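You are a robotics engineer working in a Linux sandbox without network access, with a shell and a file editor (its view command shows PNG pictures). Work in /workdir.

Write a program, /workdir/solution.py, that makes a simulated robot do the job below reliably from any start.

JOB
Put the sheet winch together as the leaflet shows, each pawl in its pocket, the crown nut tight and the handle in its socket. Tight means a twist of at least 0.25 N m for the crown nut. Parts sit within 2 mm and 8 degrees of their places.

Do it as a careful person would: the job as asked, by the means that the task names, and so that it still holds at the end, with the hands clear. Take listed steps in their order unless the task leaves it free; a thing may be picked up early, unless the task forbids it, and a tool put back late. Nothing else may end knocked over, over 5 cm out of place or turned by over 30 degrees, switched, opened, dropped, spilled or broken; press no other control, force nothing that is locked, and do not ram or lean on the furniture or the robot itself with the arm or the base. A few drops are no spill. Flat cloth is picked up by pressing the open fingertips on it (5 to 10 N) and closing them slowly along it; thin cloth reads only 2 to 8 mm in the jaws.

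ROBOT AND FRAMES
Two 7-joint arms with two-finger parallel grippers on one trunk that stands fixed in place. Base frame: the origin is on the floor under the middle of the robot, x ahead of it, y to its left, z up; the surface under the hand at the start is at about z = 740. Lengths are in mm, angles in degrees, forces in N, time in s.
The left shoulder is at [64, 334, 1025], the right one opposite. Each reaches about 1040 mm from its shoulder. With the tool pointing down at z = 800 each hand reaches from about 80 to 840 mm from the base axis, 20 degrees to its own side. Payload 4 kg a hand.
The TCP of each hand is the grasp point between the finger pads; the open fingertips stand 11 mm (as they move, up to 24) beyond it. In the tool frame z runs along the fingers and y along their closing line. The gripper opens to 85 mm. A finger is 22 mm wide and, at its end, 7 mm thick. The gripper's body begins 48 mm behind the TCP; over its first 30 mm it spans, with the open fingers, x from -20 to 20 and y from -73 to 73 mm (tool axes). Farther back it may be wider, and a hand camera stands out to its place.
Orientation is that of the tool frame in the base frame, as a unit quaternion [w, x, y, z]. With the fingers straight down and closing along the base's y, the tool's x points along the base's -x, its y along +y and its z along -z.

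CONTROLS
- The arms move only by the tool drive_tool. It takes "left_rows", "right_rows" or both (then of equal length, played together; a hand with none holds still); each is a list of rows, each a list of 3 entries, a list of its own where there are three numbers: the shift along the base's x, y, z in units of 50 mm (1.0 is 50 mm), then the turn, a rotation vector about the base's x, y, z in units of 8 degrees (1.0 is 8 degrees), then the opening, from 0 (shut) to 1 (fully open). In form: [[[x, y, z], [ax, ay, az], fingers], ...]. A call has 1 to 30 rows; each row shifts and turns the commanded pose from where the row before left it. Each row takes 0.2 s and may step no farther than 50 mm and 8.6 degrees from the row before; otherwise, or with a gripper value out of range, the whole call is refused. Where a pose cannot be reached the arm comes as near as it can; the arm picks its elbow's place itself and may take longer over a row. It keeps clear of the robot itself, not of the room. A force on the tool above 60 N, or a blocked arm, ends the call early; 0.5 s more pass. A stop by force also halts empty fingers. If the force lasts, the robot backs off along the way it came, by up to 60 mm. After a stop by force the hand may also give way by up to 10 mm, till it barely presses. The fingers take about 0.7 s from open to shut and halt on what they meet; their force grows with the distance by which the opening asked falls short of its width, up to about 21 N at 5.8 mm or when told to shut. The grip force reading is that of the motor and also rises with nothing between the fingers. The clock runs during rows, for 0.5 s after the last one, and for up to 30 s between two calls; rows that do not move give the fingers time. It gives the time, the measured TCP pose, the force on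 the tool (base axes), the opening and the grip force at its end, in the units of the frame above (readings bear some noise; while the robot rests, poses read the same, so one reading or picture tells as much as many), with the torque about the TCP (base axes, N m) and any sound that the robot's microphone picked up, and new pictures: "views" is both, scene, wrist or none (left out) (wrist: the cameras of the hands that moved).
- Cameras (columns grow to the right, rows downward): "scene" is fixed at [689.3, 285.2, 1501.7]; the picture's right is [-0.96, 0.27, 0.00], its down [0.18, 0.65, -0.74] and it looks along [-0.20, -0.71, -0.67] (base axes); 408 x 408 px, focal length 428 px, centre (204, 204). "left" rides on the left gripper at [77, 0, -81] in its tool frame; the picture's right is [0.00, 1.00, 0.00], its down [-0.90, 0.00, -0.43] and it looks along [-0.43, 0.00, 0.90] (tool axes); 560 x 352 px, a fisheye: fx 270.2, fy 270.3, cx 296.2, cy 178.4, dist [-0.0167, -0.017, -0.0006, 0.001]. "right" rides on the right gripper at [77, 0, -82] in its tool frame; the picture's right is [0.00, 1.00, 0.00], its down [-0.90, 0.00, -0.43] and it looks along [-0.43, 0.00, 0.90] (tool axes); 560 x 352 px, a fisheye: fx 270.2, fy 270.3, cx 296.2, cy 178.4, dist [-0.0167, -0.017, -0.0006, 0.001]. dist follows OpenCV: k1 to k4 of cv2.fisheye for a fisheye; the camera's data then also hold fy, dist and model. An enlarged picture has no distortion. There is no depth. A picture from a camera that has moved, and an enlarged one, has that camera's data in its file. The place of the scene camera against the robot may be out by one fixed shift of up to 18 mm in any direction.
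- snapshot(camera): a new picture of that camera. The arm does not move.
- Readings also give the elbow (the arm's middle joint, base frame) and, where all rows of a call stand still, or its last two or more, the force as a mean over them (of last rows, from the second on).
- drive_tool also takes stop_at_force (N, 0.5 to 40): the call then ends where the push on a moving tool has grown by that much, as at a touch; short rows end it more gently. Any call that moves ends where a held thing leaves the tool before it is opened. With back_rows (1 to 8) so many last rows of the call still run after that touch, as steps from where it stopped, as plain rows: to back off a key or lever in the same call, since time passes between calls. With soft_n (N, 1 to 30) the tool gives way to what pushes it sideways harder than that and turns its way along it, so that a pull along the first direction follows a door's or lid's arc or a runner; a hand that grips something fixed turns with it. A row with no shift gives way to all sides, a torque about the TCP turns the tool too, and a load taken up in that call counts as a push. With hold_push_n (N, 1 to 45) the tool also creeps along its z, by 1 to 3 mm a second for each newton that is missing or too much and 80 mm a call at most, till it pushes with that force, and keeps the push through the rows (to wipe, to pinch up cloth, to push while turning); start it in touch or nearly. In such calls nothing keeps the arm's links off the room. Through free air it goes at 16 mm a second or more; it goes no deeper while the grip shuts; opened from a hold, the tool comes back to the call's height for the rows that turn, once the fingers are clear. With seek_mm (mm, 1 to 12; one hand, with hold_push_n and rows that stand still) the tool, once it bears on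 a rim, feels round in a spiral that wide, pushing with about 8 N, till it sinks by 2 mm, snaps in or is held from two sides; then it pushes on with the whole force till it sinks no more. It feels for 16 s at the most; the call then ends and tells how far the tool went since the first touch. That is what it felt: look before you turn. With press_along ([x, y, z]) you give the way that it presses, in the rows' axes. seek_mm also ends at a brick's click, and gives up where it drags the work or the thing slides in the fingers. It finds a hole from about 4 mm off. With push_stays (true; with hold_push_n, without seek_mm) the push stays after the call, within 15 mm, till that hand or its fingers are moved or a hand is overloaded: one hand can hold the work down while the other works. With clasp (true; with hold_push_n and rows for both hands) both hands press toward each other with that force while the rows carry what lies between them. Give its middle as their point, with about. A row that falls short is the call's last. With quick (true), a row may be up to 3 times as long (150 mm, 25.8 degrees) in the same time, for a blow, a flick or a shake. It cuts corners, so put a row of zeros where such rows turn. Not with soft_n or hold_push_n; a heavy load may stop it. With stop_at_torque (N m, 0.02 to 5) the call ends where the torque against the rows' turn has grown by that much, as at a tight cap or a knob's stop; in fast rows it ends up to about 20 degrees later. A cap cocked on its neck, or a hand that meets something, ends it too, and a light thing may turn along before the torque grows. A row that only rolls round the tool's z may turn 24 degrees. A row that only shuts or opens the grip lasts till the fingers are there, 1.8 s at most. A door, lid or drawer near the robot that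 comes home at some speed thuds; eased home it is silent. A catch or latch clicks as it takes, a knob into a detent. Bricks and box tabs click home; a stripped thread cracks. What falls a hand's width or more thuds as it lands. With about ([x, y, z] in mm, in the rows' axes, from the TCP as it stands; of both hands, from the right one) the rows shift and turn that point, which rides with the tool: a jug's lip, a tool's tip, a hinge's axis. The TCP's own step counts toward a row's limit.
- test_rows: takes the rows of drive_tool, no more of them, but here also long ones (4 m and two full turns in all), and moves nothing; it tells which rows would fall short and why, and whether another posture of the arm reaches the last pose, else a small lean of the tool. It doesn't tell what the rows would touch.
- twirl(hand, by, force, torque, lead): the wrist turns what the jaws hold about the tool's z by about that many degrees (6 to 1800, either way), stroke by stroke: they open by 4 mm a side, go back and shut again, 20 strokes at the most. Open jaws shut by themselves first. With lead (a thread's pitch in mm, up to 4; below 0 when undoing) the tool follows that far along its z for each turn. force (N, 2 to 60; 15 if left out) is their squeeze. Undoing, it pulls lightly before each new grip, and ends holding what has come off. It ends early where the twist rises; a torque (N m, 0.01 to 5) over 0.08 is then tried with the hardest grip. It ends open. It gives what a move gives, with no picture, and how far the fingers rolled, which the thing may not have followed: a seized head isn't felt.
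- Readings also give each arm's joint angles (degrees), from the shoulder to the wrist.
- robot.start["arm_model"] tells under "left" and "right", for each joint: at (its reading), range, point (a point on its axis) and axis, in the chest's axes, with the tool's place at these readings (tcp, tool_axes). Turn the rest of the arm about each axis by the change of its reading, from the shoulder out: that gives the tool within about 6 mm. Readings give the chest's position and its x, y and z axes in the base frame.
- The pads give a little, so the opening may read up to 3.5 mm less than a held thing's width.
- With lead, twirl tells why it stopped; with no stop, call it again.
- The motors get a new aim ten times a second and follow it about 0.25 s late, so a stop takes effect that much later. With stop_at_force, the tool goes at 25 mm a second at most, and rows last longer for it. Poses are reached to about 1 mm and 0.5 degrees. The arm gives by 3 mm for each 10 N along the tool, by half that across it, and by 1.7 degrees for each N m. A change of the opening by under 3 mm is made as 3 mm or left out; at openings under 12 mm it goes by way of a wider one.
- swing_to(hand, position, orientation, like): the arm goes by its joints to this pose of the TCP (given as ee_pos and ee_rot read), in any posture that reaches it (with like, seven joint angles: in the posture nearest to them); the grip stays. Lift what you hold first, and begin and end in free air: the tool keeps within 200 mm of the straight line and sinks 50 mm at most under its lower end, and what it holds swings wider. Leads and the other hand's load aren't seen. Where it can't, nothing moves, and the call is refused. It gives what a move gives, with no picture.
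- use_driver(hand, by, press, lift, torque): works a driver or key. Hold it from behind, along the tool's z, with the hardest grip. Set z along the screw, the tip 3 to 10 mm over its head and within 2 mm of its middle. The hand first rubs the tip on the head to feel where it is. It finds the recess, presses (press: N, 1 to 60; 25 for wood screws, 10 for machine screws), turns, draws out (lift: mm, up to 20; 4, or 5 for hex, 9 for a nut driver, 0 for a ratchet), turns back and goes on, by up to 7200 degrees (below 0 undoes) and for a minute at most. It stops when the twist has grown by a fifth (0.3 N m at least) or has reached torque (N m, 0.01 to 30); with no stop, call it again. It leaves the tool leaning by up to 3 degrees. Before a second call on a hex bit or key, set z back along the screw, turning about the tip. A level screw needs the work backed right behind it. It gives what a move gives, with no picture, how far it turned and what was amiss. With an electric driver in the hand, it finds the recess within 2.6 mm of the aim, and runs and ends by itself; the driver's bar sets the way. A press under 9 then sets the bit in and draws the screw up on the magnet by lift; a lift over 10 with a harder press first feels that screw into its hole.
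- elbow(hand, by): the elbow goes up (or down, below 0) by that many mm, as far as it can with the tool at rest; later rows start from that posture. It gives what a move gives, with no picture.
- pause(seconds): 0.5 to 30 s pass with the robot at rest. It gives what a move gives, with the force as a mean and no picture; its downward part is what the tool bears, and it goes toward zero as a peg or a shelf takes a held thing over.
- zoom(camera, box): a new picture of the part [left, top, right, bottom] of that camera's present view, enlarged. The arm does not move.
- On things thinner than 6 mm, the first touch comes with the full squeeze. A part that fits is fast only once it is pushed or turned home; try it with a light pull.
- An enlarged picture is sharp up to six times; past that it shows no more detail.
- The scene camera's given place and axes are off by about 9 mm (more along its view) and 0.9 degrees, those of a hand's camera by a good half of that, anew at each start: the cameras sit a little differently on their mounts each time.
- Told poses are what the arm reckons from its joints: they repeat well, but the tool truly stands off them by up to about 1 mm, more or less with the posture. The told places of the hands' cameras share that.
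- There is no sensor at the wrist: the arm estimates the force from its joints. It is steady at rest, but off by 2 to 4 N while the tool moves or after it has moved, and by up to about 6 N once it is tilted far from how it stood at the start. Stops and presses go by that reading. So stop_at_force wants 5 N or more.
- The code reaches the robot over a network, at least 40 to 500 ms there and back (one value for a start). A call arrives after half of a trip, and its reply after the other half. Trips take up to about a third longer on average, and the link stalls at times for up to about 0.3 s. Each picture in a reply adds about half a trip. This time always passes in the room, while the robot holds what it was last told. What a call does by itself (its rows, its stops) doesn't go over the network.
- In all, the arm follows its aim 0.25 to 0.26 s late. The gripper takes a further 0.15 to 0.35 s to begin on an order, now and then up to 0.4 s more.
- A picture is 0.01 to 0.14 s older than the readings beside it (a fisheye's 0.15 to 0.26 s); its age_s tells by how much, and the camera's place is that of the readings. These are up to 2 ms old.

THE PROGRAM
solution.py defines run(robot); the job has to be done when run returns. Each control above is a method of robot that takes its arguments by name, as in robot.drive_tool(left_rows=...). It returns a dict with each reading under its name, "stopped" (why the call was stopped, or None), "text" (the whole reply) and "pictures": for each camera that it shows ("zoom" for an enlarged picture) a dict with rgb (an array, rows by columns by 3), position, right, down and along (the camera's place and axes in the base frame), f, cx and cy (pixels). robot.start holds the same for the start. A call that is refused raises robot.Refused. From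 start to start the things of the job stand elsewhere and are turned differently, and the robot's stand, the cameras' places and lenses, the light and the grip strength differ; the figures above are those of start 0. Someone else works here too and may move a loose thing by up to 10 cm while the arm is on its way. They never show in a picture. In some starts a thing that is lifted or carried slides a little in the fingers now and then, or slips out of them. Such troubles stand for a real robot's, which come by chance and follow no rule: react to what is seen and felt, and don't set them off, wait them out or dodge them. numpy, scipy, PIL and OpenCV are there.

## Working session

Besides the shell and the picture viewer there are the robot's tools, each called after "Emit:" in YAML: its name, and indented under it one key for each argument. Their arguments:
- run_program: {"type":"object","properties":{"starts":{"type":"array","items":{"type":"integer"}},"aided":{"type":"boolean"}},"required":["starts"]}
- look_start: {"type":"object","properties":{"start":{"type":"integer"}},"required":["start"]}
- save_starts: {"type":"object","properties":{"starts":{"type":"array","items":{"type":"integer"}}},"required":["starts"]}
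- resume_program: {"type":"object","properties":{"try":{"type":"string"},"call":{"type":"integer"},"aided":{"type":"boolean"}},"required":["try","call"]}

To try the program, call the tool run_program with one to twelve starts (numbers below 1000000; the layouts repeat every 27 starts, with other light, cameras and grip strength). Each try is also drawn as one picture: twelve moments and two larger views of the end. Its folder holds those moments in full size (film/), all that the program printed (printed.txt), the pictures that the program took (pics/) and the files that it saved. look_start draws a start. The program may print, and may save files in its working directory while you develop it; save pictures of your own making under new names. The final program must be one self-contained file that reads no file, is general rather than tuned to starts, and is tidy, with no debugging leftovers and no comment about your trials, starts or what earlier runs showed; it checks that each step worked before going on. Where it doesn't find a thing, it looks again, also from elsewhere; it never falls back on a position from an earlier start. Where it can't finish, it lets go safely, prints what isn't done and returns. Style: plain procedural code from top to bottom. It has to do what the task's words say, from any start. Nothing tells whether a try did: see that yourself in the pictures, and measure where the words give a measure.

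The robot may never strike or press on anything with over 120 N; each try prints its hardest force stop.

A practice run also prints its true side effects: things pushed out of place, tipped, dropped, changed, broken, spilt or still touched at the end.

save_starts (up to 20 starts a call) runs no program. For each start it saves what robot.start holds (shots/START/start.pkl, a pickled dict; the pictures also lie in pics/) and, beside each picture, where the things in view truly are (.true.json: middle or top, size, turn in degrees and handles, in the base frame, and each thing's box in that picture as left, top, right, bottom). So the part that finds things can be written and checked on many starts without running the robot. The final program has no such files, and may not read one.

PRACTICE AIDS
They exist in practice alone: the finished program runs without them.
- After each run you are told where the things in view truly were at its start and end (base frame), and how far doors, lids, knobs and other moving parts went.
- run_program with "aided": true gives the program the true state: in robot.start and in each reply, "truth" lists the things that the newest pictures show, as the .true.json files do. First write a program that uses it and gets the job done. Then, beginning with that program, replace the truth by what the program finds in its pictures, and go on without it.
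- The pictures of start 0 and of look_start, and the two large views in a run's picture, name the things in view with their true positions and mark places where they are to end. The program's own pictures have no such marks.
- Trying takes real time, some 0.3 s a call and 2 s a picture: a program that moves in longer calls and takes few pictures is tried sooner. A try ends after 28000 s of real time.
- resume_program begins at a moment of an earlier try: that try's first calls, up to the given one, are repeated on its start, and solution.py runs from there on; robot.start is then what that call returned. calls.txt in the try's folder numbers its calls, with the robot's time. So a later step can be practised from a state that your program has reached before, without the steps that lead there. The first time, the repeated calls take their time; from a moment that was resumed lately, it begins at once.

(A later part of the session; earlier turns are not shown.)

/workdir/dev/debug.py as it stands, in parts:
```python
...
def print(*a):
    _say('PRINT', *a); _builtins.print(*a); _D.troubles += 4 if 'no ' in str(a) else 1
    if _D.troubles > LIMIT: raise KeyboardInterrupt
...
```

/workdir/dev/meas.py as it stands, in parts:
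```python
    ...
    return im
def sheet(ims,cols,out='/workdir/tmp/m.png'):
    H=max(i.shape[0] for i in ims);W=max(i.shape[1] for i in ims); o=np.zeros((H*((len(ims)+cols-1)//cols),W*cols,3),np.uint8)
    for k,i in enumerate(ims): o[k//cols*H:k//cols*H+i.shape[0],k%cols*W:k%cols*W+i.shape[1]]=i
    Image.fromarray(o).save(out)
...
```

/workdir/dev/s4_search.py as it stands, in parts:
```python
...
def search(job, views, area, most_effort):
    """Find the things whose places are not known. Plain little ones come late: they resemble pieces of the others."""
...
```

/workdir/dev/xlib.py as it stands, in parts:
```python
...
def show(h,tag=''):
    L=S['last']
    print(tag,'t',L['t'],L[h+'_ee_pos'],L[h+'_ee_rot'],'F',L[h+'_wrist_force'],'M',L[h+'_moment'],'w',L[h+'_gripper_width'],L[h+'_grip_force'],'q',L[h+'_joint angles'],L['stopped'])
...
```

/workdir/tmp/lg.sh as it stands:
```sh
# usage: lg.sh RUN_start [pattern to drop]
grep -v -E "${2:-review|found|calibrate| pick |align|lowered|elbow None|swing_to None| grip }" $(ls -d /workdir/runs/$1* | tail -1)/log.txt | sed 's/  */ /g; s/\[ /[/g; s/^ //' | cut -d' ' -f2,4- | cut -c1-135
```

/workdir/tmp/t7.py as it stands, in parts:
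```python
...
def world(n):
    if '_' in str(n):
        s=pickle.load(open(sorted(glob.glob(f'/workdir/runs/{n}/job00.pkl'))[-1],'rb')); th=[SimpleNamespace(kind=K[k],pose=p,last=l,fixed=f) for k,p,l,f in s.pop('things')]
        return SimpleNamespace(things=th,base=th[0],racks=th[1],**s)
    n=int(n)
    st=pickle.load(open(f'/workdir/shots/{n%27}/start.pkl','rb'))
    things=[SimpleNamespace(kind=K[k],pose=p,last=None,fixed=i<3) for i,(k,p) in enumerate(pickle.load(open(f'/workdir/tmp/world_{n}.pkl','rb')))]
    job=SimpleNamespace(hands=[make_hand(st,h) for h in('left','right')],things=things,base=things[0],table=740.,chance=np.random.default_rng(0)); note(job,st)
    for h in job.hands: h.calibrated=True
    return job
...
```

Emit:
run_program:
  starts: [31,27,33,35,36,41]

```text
start 31: the program ran to its end; ended at 1234 s after 655 calls; force stops 0; side effects: none; picture: runs/019_start31/film.png
truly, at the start (base frame, mm): pawl middle [621.0, 203.0, 747.0], turned 111.0 degrees; pawl middle [526.0, 74.0, 747.0], turned 86.0 degrees; pawl middle [665.0, 184.0, 747.0], turned -162.0 degrees; pawl middle [574.0, 232.0, 747.0], turned -142.0 degrees; winch spindle middle [770.0, -230.0, 796.0], turned -90.0 degrees; thrust washer middle [763.0, 283.0, 759.0], turned -93.0 degrees; roller bearing middle [657.0, -178.0, 751.0], turned 114.0 degrees; bearing spacer middle [890.0, 326.0, 745.0], turned -164.0 degrees; roller bearing middle [918.0, 219.0, 751.0], turned 123.0 degrees; winch drum middle [620.0, 330.0, 768.0], turned -60.0 degrees; wide-bore jaw middle [836.0, -77.0, 748.0], turned -8.0 degrees; stripper ring middle [501.0, -183.0, 745.0], turned -158.0 degrees; crown jaw middle [535.0, -396.0, 747.0], turned -174.0 degrees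; nylon washer middle [760.0, 195.0, 759.0], turned -90.0 degrees; feeder arm middle [612.0, 51.0, 745.0], turned -177.0 degrees; winch handle middle [586.0, -336.0, 781.0], turned 126.0 degrees
truly, at the end (base frame, mm): pawl middle [626.0, -57.0, 776.0], turned 134.0 degrees; pawl middle [673.0, -56.0, 776.0], turned 45.0 degrees; pawl middle [674.0, -103.0, 776.0], turned -45.0 degrees; pawl middle [627.0, -104.0, 776.0], turned -134.0 degrees; winch spindle middle [650.0, -80.0, 860.0], turned -49.0 degrees; thrust washer middle [650.0, -80.0, 783.0], turned 134.0 degrees; roller bearing middle [650.0, -80.0, 796.0], turned -26.0 degrees; bearing spacer middle [650.0, -80.0, 812.0], turned -91.0 degrees; roller bearing middle [650.0, -80.0, 828.0], turned 47.0 degrees; winch drum middle [650.0, -80.0, 802.0], turned -44.0 degrees; wide-bore jaw middle [649.0, -80.0, 839.0], turned 53.0 degrees; stripper ring middle [650.0, -80.0, 841.0], turned -161.0 degrees; crown jaw middle [650.0, -80.0, 854.0], turned -178.0 degrees; nylon washer middle [650.0, -80.0, 863.0], turned -138.0 degrees; feeder arm middle [638.0, -80.0, 857.0], turned -90.0 degrees; winch handle middle [572.0, -82.0, 937.0], turned -179.0 degrees
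Trying again: the handle slipped out of the fingers
Trying again: the handle is not where it was
Trying again: no handle was found
Trying again: no handle was found
gave up (dev limit)

start 27: the program ran to its end; ended at 1155 s after 537 calls; force stops 0; side effects: none; picture: runs/019_start27/film.png
truly, at the start (base frame, mm): pawl middle [467.0, -287.0, 747.0], turned 0.0 degrees; pawl middle [814.0, -468.0, 747.0], turned 65.0 degrees; pawl middle [612.0, -397.0, 747.0], turned -167.0 degrees; pawl middle [772.0, -484.0, 747.0], turned 15.0 degrees; winch spindle middle [488.0, -672.0, 796.0], turned -135.0 degrees; thrust washer middle [837.0, -307.0, 759.0], turned -129.0 degrees; roller bearing middle [315.0, -466.0, 751.0], turned 125.0 degrees; bearing spacer middle [851.0, -202.0, 745.0], turned -2.0 degrees; roller bearing middle [882.0, -489.0, 751.0], turned -18.0 degrees; winch drum middle [576.0, -196.0, 768.0], turned -67.0 degrees; wide-bore jaw middle [373.0, -595.0, 748.0], turned -158.0 degrees; stripper ring middle [287.0, -655.0, 745.0], turned 148.0 degrees; crown jaw middle [197.0, -754.0, 747.0], turned -99.0 degrees; nylon washer middle [777.0, -371.0, 759.0], turned -134.0 degrees; feeder arm middle [706.0, -424.0, 767.0], turned -135.0 degrees; winch handle middle [614.0, -566.0, 781.0], turned 57.0 degrees
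truly, at the end (base frame, mm): pawl middle [510.0, -514.0, 776.0], turned -91.0 degrees; pawl middle [508.0, -448.0, 776.0], turned 90.0 degrees; pawl middle [543.0, -481.0, 776.0], turned 0.0 degrees; pawl middle [475.0, -481.0, 776.0], turned -180.0 degrees; winch spindle middle [509.0, -481.0, 860.0], turned -75.0 degrees; thrust washer middle [510.0, -481.0, 783.0], turned 140.0 degrees; roller bearing middle [510.0, -481.0, 796.0], turned -138.0 degrees; bearing spacer middle [509.0, -481.0, 812.0], turned -85.0 degrees; roller bearing middle [509.0, -481.0, 828.0], turned 99.0 degrees; winch drum middle [509.0, -481.0, 802.0], turned -110.0 degrees; wide-bore jaw middle [510.0, -480.0, 839.0], turned -135.0 degrees; stripper ring middle [509.0, -481.0, 841.0], turned -138.0 degrees; crown jaw middle [509.0, -481.0, 854.0], turned -85.0 degrees; nylon washer middle [509.0, -481.0, 863.0], turned -178.0 degrees; feeder arm middle [501.0, -472.0, 857.0], turned -135.0 degrees; winch handle middle [453.0, -535.0, 936.0], turned -136.0 degrees
Trying again: the roller bearing was not gripped
The winch is together.

start 33: the program ran to its end; ended at 1141 s after 472 calls; force stops 0; side effects: none; picture: runs/019_start33/film.png
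truly, at the start (base frame, mm): pawl middle [548.0, 75.0, 747.0], turned 66.0 degrees; pawl middle [664.0, 218.0, 747.0], turned -74.0 degrees; pawl middle [599.0, 112.0, 747.0], turned -98.0 degrees; pawl middle [562.0, 210.0, 747.0], turned 22.0 degrees; winch spindle middle [770.0, -180.0, 796.0], turned -90.0 degrees; thrust washer middle [760.0, 330.0, 759.0], turned -90.0 degrees; roller bearing middle [482.0, 204.0, 751.0], turned 65.0 degrees; bearing spacer middle [600.0, -134.0, 745.0], turned 123.0 degrees; roller bearing middle [870.0, 292.0, 751.0], turned -40.0 degrees; winch drum middle [632.0, 354.0, 768.0], turned 123.0 degrees; wide-bore jaw middle [897.0, -333.0, 748.0], turned 108.0 degrees; stripper ring middle [644.0, -244.0, 745.0], turned -167.0 degrees; crown jaw middle [500.0, -236.0, 747.0], turned -161.0 degrees; nylon washer middle [758.0, 242.0, 759.0], turned -94.0 degrees; feeder arm middle [762.0, -25.0, 745.0], turned 33.0 degrees; winch handle middle [637.0, -302.0, 784.0], turned 82.0 degrees
truly, at the end (base frame, mm): pawl middle [674.0, -53.0, 776.0], turned -45.0 degrees; pawl middle [626.0, -55.0, 776.0], turned -135.0 degrees; pawl middle [673.0, -6.0, 776.0], turned 45.0 degrees; pawl middle [626.0, -7.0, 776.0], turned 134.0 degrees; winch spindle middle [650.0, -30.0, 860.0], turned -92.0 degrees; thrust washer middle [650.0, -30.0, 783.0], turned 134.0 degrees; roller bearing middle [650.0, -30.0, 796.0], turned -128.0 degrees; bearing spacer middle [650.0, -30.0, 812.0], turned -122.0 degrees; roller bearing middle [650.0, -30.0, 828.0], turned 29.0 degrees; winch drum middle [650.0, -30.0, 802.0], turned -72.0 degrees; wide-bore jaw middle [650.0, -30.0, 839.0], turned -164.0 degrees; stripper ring middle [650.0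, -30.0, 841.0], turned -177.0 degrees; crown jaw middle [650.0, -30.0, 854.0], turned 126.0 degrees; nylon washer middle [650.0, -31.0, 863.0], turned -114.0 degrees; feeder arm middle [638.0, -30.0, 857.0], turned -90.0 degrees; winch handle middle [651.0, -108.0, 936.0], turned -90.0 degrees
The winch is together.

start 35: the program ran to its end; ended at 1325 s after 547 calls; force stops 0; side effects: none; picture: runs/019_start35/film.png
truly, at the start (base frame, mm): pawl middle [482.0, 401.0, 747.0], turned 168.0 degrees; pawl middle [737.0, 182.0, 747.0], turned -47.0 degrees; pawl middle [544.0, 6.0, 747.0], turned -5.0 degrees; pawl middle [536.0, 176.0, 747.0], turned 49.0 degrees; winch spindle middle [770.0, -80.0, 796.0], turned -90.0 degrees; thrust washer middle [760.0, 430.0, 759.0], turned -90.0 degrees; roller bearing middle [493.0, -83.0, 751.0], turned 43.0 degrees; bearing spacer middle [609.0, 164.0, 745.0], turned -100.0 degrees; roller bearing middle [625.0, 274.0, 751.0], turned -36.0 degrees; winch drum middle [562.0, 488.0, 768.0], turned 14.0 degrees; wide-bore jaw middle [622.0, -270.0, 748.0], turned -116.0 degrees; stripper ring middle [475.0, -217.0, 745.0], turned 52.0 degrees; crown jaw middle [673.0, -135.0, 747.0], turned 18.0 degrees; nylon washer middle [754.0, 351.0, 759.0], turned -90.0 degrees; feeder arm middle [767.0, 106.0, 759.0], turned 34.0 degrees; winch handle middle [697.0, 15.0, 792.0], turned -163.0 degrees
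truly, at the end (base frame, mm): pawl middle [626.0, 46.0, 776.0], turned -135.0 degrees; pawl middle [673.0, 94.0, 776.0], turned 45.0 degrees; pawl middle [674.0, 47.0, 776.0], turned -45.0 degrees; pawl middle [626.0, 93.0, 776.0], turned 135.0 degrees; winch spindle middle [650.0, 70.0, 860.0], turned -84.0 degrees; thrust washer middle [650.0, 70.0, 783.0], turned -139.0 degrees; roller bearing middle [651.0, 70.0, 828.0], turned -155.0 degrees; bearing spacer middle [650.0, 71.0, 812.0], turned 150.0 degrees; roller bearing middle [650.0, 70.0, 796.0], turned 135.0 degrees; winch drum middle [651.0, 70.0, 802.0], turned 14.0 degrees; wide-bore jaw middle [650.0, 70.0, 839.0], turned -6.0 degrees; stripper ring middle [650.0, 70.0, 841.0], turned 26.0 degrees; crown jaw middle [650.0, 70.0, 854.0], turned 73.0 degrees; nylon washer middle [650.0, 70.0, 863.0], turned -125.0 degrees; feeder arm middle [638.0, 70.0, 857.0], turned -90.0 degrees; winch handle middle [650.0, -8.0, 937.0], turned -90.0 degrees
Trying again: the handle is not in its seat
The winch is together.

start 36: the program ran to its end; ended at 1723 s after 771 calls; force stops 0; side effects: none; picture: runs/019_start36/film.png
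truly, at the start (base frame, mm): pawl middle [543.0, -92.0, 747.0], turned 109.0 degrees; pawl middle [591.0, 133.0, 747.0], turned -58.0 degrees; pawl middle [683.0, 208.0, 747.0], turned -70.0 degrees; pawl middle [672.0, 141.0, 747.0], turned 140.0 degrees; winch spindle middle [770.0, -180.0, 796.0], turned -90.0 degrees; thrust washer middle [763.0, 332.0, 759.0], turned -87.0 degrees; roller bearing middle [854.0, -20.0, 751.0], turned -144.0 degrees; bearing spacer middle [616.0, 304.0, 745.0], turned -58.0 degrees; roller bearing middle [540.0, 248.0, 751.0], turned -160.0 degrees; winch drum middle [939.0, 284.0, 768.0], turned 54.0 degrees; wide-bore jaw middle [524.0, -18.0, 748.0], turned -111.0 degrees; stripper ring middle [559.0, -260.0, 745.0], turned -144.0 degrees; crown jaw middle [672.0, -148.0, 747.0], turned -69.0 degrees; nylon washer middle [766.0, 245.0, 759.0], turned -90.0 degrees; feeder arm middle [727.0, -26.0, 755.0], turned 22.0 degrees; winch handle middle [765.0, -373.0, 758.0], turned 51.0 degrees
truly, at the end (base frame, mm): pawl middle [675.0, -54.0, 776.0], turned -45.0 degrees; pawl middle [625.0, -7.0, 776.0], turned 135.0 degrees; pawl middle [627.0, -55.0, 776.0], turned -135.0 degrees; pawl middle [674.0, -6.0, 776.0], turned 45.0 degrees; winch spindle middle [650.0, -30.0, 860.0], turned -91.0 degrees; thrust washer middle [650.0, -30.0, 783.0], turned -135.0 degrees; roller bearing middle [649.0, -30.0, 796.0], turned -180.0 degrees; bearing spacer middle [650.0, -30.0, 812.0], turned -61.0 degrees; roller bearing middle [650.0, -30.0, 828.0], turned -150.0 degrees; winch drum middle [650.0, -29.0, 802.0], turned -30.0 degrees; wide-bore jaw middle [650.0, -30.0, 839.0], turned -176.0 degrees; stripper ring middle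 [650.0, -30.0, 841.0], turned -88.0 degrees; crown jaw middle [650.0, -30.0, 854.0], turned 31.0 degrees; nylon washer middle [650.0, -30.0, 863.0], turned -143.0 degrees; feeder arm middle [638.0, -30.0, 857.0], turned -90.0 degrees; winch handle middle [649.0, -108.0, 936.0], turned -90.0 degrees
Trying again: the pawl is not where it was
Trying again: the roller bearing slipped out of the fingers
Trying again: the handle slipped out of the fingers
Trying again: the handle slipped out of the fingers
The winch is together.

start 41: the program ran to its end; ended at 1462 s after 508 calls; force stops 0; side effects: none; picture: runs/019_start41/film.png
truly, at the start (base frame, mm): pawl middle [557.0, 205.0, 747.0], turned -136.0 degrees; pawl middle [450.0, 557.0, 747.0], turned -157.0 degrees; pawl middle [481.0, 382.0, 747.0], turned -73.0 degrees; winch spindle middle [742.0, 417.0, 796.0], turned -45.0 degrees; thrust washer middle [374.0, 771.0, 759.0], turned -45.0 degrees; roller bearing middle [275.0, 749.0, 751.0], turned 86.0 degrees; bearing spacer middle [409.0, 343.0, 745.0], turned 32.0 degrees; roller bearing middle [421.0, 443.0, 751.0], turned -146.0 degrees; winch drum middle [243.0, 578.0, 768.0], turned -101.0 degrees; wide-bore jaw middle [514.0, 291.0, 748.0], turned 16.0 degrees; stripper ring middle [642.0, 326.0, 745.0], turned -2.0 degrees; crown jaw middle [792.0, 88.0, 747.0], turned 142.0 degrees; nylon washer middle [427.0, 711.0, 759.0], turned -46.0 degrees; feeder arm middle [535.0, 694.0, 749.0], turned 124.0 degrees; winch handle middle [632.0, 516.0, 790.0], turned -92.0 degrees; crown nut middle [871.0, 207.0, 745.0], turned 162.0 degrees
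truly, at the end (base frame, mm): pawl middle [585.0, 439.0, 776.0], turned -1.0 degrees; pawl middle [518.0, 438.0, 776.0], turned 180.0 degrees; pawl middle [552.0, 405.0, 776.0], turned -90.0 degrees; winch spindle middle [551.0, 438.0, 860.0], turned 112.0 degrees; thrust washer middle [551.0, 439.0, 783.0], turned -90.0 degrees; roller bearing middle [551.0, 438.0, 828.0], turned 15.0 degrees; bearing spacer middle [551.0, 439.0, 812.0], turned 26.0 degrees; roller bearing middle [551.0, 439.0, 796.0], turned 179.0 degrees; winch drum middle [552.0, 438.0, 802.0], turned 121.0 degrees; wide-bore jaw middle [552.0, 438.0, 839.0], turned 31.0 degrees; stripper ring middle [552.0, 438.0, 841.0], turned 78.0 degrees; crown jaw middle [552.0, 438.0, 854.0], turned -125.0 degrees; nylon washer middle [551.0, 439.0, 863.0], turned -84.0 degrees; feeder arm middle [543.0, 430.0, 857.0], turned -45.0 degrees; winch handle middle [606.0, 383.0, 937.0], turned -45.0 degrees; crown nut middle [551.0, 439.0, 880.0], turned 33.0 degrees
Trying again: the bearing spacer slipped out of the fingers
Trying again: the drum sits badly in the fingers
Trying again: the handle is not in its seat
The winch is together.
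```

```bash
cd /workdir; cat > tmp/an.py <<'E'
"anomalies in logs: an.py 019 [context]"
import sys,glob,re,numpy as np
ctx=int(sys.argv[2]) if len(sys.argv)>2 else 2
for d in sorted(glob.glob('/workdir/runs/'+sys.argv[1]+'*')):
    L=[re.sub(r'\[ ','[',re.sub(' +',' ',l.strip())) for l in open(d+'/log.txt')]; print('==',d.split('/')[-1],'real',L[-1].split()[0])
    L=[l for l in L if not re.search('review|align|elbow None|swing_to None',l)]; show=set()
    for i,l in enumerate(L):
        w=l.split()
        if 'Trying' in l: show|=set(range(i-ctx,i+1))
        if re.search('NO ROUTE|REFUSED|CRASH|Error|Not done',l) or ' call ' in l and not re.search('twirl the twist|changed by as much',l): show.add(i)
        m=re.search(r'(pick|held|seat) [a-z -]+ ([\d.]+) \[(.*)\] \[(.*)\]',l)
        if m:
            s=float(m[2]); t=np.array(m[3].split(),float); r=np.array(m[4].split(),float)
            if 0<s<0.33 or np.linalg.norm(t)>3.5 or np.linalg.norm(r[:2])>6: show.add(i)
        m=re.search(r'lowered \[(.*)\]',l)
        if m and float(m[1].split()[2])>2.5: show.add(i)
    for i in sorted(show):
        w=L[i].split(); print(w[1] if len(w)>1 else '',re.sub('the commanded pose is now the measured one|PRINT Trying again|drive_tool stopped in ','',' '.join(w[3:]))[:125])
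E
python tmp/an.py 019 3
```

```text
== 019_start27 real 1316
c317 call test_rows None right hand would fall short: row 16, 17, 18, 20, 21, 22 (row 16: joint 1 at its end (1 is at the shoulder
c324 v035 pick bearing spacer 0.5 [4.2 -3.9 0.8] [-0.9 0.6 2.4]
c330 v036 held bearing spacer 0.53 [2.8 3.9 2.4] [-0.4 -1. 0.8]
c340 plan roller bearing right cost 3.96 w 41.0 lean 29 30 hold [0. 0. 22.6] at [874.5 -480.9 770.5] to [508.8 -482.1 819.7] [0. 0
c343 v039 pick roller bearing 0.56 [-0.1 -0.3 -0.1] [0.3 0.3 -0.3]
c345 grip 0.0 41.0 [0.3 -0.3 0.4]
c347 : the roller bearing was not gripped
c456 v059 held feeder arm 0.34 [-0.9 16.7 -21. ] [40.6 7.9 3.3]
c460 v060 held feeder arm 0.15 [-1.6 0.2 -0.5] [0.1 0.6 1.3]
c530 v069 held handle 0.14 [-0.1 -0.1 -0.3] [0.1 -0.2 -0. ]
== 019_start31 real 1414
c107 v009 held pawl 0.51 [0.2 0.1 -3.8] [-0.3 -0.3 -0.2]
c109 lowered [-0.2 0.4 3.4]
c110 call row 3 (right hand): it sank and bears again, or is held from two sides;  the right tool went since the first touch: [-3.
c225 v027 held thrust washer 0.22 [-0.7 0.2 0.7] [0.2 0.3 0.1]
c410 v060 pick handle 0.44 [-0.7 -0.4 -0.6] [0.3 -1.4 -0.2]
c412 grip 24.7 24.4 [-0.3 0.4 -0.6]
c415 call row 8 (right hand): the held thing left the tool;  heard: thud
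c415 : the handle slipped out of the fingers
c433 v062 held handle 0.3 [-0.1 0.8 0.1] [0.1 0.3 0.3]
c435 lowered [-0. -0.2 0.6]
c437 plan handle right cost 0.57 w 24.4 lean 0 0 hold [15.3 0. -16.4] at [559.9 -81. 922.9] to [650. -80.7 906.7] [0. -0. 1.]
c441 v063 pick handle 0.25 [-1.9 -1.4 -0.4] [-0.5 -0.4 1. ]
c441 : the handle is not where it was
c588 : no handle was found
c655 : no handle was found
== 019_start33 real 1259
c465 v064 held handle 0.32 [-0.3 -0.2 -0.1] [-0.2 -0. 0. ]
c470 v065 seat handle 0.36 [-0. -1.3 -3.9] [2.5 -0.2 0.4]
== 019_start35 real 1420
c103 v008 pick handle 0.29 [-0.4 -0.5 -0.3] [0.1 -0.2 -0. ]
c149 v010 pick pawl 0.3 [-1.1 0.1 0. ] [0. 0. -1.6]
c490 v066 held handle 0.29 [-0.3 3.8 -0.4] [-0.2 0.4 -0.1]
c493 call drive_tool None heard: thud
c495 v067 seat handle 0.07 [-0. 0.3 3.1] [3.7 1.5 -2.8]
c504 v068 seat handle 0.05 [-1.2 -0.8 0.4] [0.7 2.7 -0.4]
c504 : the handle is not in its seat
== 019_start36 real 1979
c289 found pawl [682.6 209. 746.6] up [-0. -0. 1.] 0.37 0
c289 plan pawl left cost 4.58 w 23.0 lean 0 0 hold [4. 0. 24.2] at [684. 205.2 770.8] to [625.9 -52.9 767.1] [0. -0. 1.]
c292 v022 pick pawl 0.26 [0.3 0.3 0.4] [0. 0.1 0.2]
c292 : the pawl is not where it was
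c430 lowered [0.1 -0.5 57.4]
c431 call drive_tool None the left tool went since the first touch: [-0.7, 0.2, -1.1]
c435 v034 seat roller bearing 0.32 [-1.3 -0.2 -0.1] [-1.2 1.2 -0.5]
c456 v038 pick roller bearing 0.59 [0.1 1.2 -0.1] [-1. -0.6 0.2]
c458 grip 40.3 41.0 [-0. -0.8 0.3]
c461 call row 5 (left hand): the held thing left the tool; 
c461 : the roller bearing slipped out of the fingers
c479 v040 held roller bearing 0.4 [-0.1 -6.5 -2.3] [-0.1 1.5 14.9]
c485 lowered [-0.4 -0.2 62.6]
c486 call row 3 (left hand): it sank and bears again, or is held from two sides;  the left tool went since the first touch: [-1.4,
c493 v043 pick drum 0.3 [0.1 -0.7 -0.1] [0.2 0.1 2.2]
c629 v068 pick handle 0.28 [-1.3 0.2 -0.2] [-0.5 -0.2 -0.1]
c631 grip 24.8 24.4 [-0.6 0.5 1.1]
c634 call row 21 (right hand): the held thing left the tool;  heard: thud
c634 : the handle slipped out of the fingers
c654 v070 held handle 0.42 [-4.1 1.7 0.8] [2.3 0.1 -3.3]
c666 v072 pick handle 0.28 [-0.7 0.4 -0.1] [-0.9 0.1 0.7]
c668 grip 24.8 24.4 [-0. 0.2 -0.4]
c669 call row 9 (right hand): the held thing left the tool; 
c669 : the handle slipped out of the fingers
c763 v076 held handle 0.31 [0.3 -3.1 -3.2] [3.1 -0. -0. ]
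c768 v077 seat handle 0.36 [-0.6 -1.1 -3.3] [1.2 -0.2 -0.3]
== 019_start41 real 1554
c287 v033 pick bearing spacer 0.7 [-0.4 0.6 -0.4] [-0.1 0. 0.4]
c289 grip 37.7 39.0 [0.2 0.1 0.7]
c290 call row 8 (left hand): the held thing left the tool; 
c290 : the bearing spacer slipped out of the fingers
c332 v040 pick drum 0.57 [-0.4 -0.6 0.5] [0. -0.1 1. ]
c334 grip 58.1 58.0 [-0.2 0.6 0.2]
c338 v041 held drum 0.08 [-0.1 1.9 -4.6] [-2. 0.9 0. ]
c338 : the drum sits badly in the fingers
c341 v042 held drum 0.07 [-2.6 -1.7 -3.6] [-2.5 0.4 -0.5]
c478 lowered [0.3 -0. 0. ]
c481 v067 seat handle 0.33 [0.6 -0.5 -1.1] [6.8 3.9 0.5]
c492 v068 seat handle 0.34 [2.9 -2.3 -2.2] [6.9 6.8 0.7]
c492 : the handle is not in its seat
c501 v070 held handle 0.19 [-1. -0.1 -0.2] [0.2 0.3 -0.7]
c506 v071 seat handle 0.32 [0.2 -2.1 -3.6] [2.7 1.2 -0.1]
```

```bash
cd /workdir && cat > tmp/v.py <<'E'
"python tmp/v.py RUN start:n start:n -> tmp/m.png"
import sys,glob,cv2,numpy as np
ims=[]; S=400 if len(sys.argv)>5 else 500
for a in sys.argv[2:]:
    st,n=a.split(':'); im=cv2.imread(glob.glob(f'/workdir/runs/{sys.argv[1]}_start{st}*/v{int(n):03d}_*')[0]); s=S/max(im.shape[:2]); im=cv2.resize(im,None,fx=s,fy=s,interpolation=cv2.INTER_AREA)
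    o=np.zeros((S,S,3),np.uint8); o[:im.shape[0],:im.shape[1]]=im; cv2.putText(o,a,(5,20),0,.7,(0,0,255),2); ims.append(o)
c=min(len(ims),4)
while len(ims)%c: ims.append(0*ims[0])
cv2.imwrite('/workdir/tmp/m.png',np.vstack([np.hstack(ims[i:i+c]) for i in range(0,len(ims),c)]))
E
python tmp/v.py 019 27:59 27:60 27:69 31:63 35:66 41:41 41:67 36:22; sh tmp/lg.sh 019_start27 "review|align|elbow" | grep -A3 "not gripped"; sh tmp/lg.sh 019_start27 "review|align|elbow" | grep -A14 "STEP 14"; sh tmp/lg.sh 019_start35 "review|elbow" | grep -A9 "STEP 16"
```

```text
c347 PRINT Trying again: the roller bearing was not gripped
c356 found roller bearing [952.1 -543. 750.7] up [-0. 0. 1.] 0.48 0
c356 plan roller bearing right cost 6.36 w 41.0 lean 44 45 hold [0. 0. 22.6] at [940.7 -531.9 766.7] to [508.8 -482.1 819.7] [0. 0. 1.]
c359 v040 pick roller bearing 0.55 [0.6 0.3 0.6] [0.2 0.2 0.8]
c445 STEP 14 feeder arm
c445 NO PLAN feeder arm True
c445 ASIDE feeder arm right cost 22.96 w 18.0 lean 45 73 hold [-25.5 0. 24.5] at [681. -399.4 792.6] to [650.5 -244.1 759.7] [-0.9 0.1 
c449 v058 pick feeder arm 0.38 [-0.1 -0.3 -0.3] [-0.6 1.1 -0.1]
c451 grip 18.0 18.0 [0.2 -1.1 -0.4]
c456 v059 held feeder arm 0.34 [-0.9 16.7 -21. ] [40.6 7.9 3.3]
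c460 v060 held feeder arm 0.15 [-1.6 0.2 -0.5] [0.1 0.6 1.3]
c461 call drive_tool stopped in row 7 (right hand): the force on the tool changed by as much as was asked; the commanded pose now lies 
c472 found feeder arm [666.2 -255.5 744.6] up [-0.4 -0. 0.9] 0.64 0
c481 plan feeder arm right cost 3.35 w 18.0 lean 17 4 hold [28.8 0. 32.4] at [678.8 -267.9 784. ] to [508.8 -482.1 865.2] [-0. -0. 1.]
c484 v061 pick feeder arm 0.69 [0.4 -0.7 0.1] [-0.2 0.1 -0.2]
c486 grip 18.0 18.0 [-0.3 0.2 -0.5]
c492 v062 held feeder arm 0.66 [0.3 -0.4 0. ] [-0.7 -0.3 -0.3]
c494 lowered [0.7 -0.2 -0.1]
c494 lowered [0.7 -0.2 -0.1]
c480 STEP 16 handle
c480 plan handle left cost 1.18 w 24.4 lean 9 14 hold [7.9 0. -12.4] at [578.9 -100.6 770.2] to [651. 69.3 908.3] [-0. 0. 1.]
c483 v065 pick handle 0.4 [0.8 -0.6 0.1] [0.3 0.5 -0.1]
c485 grip 24.8 24.4 [0.1 -0.5 -0.1]
c490 v066 held handle 0.29 [-0.3 3.8 -0.4] [-0.2 0.4 -0.1]
c491 align [-0.8 0.8 0. ] 0.39
c492 lowered [-0.4 0.2 1.5]
c492 lowered [-0.4 0.2 1.5]
c493 call drive_tool None heard: thud
c495 v067 seat handle 0.07 [-0. 0.3 3.1] [3.7 1.5 -2.8]
```

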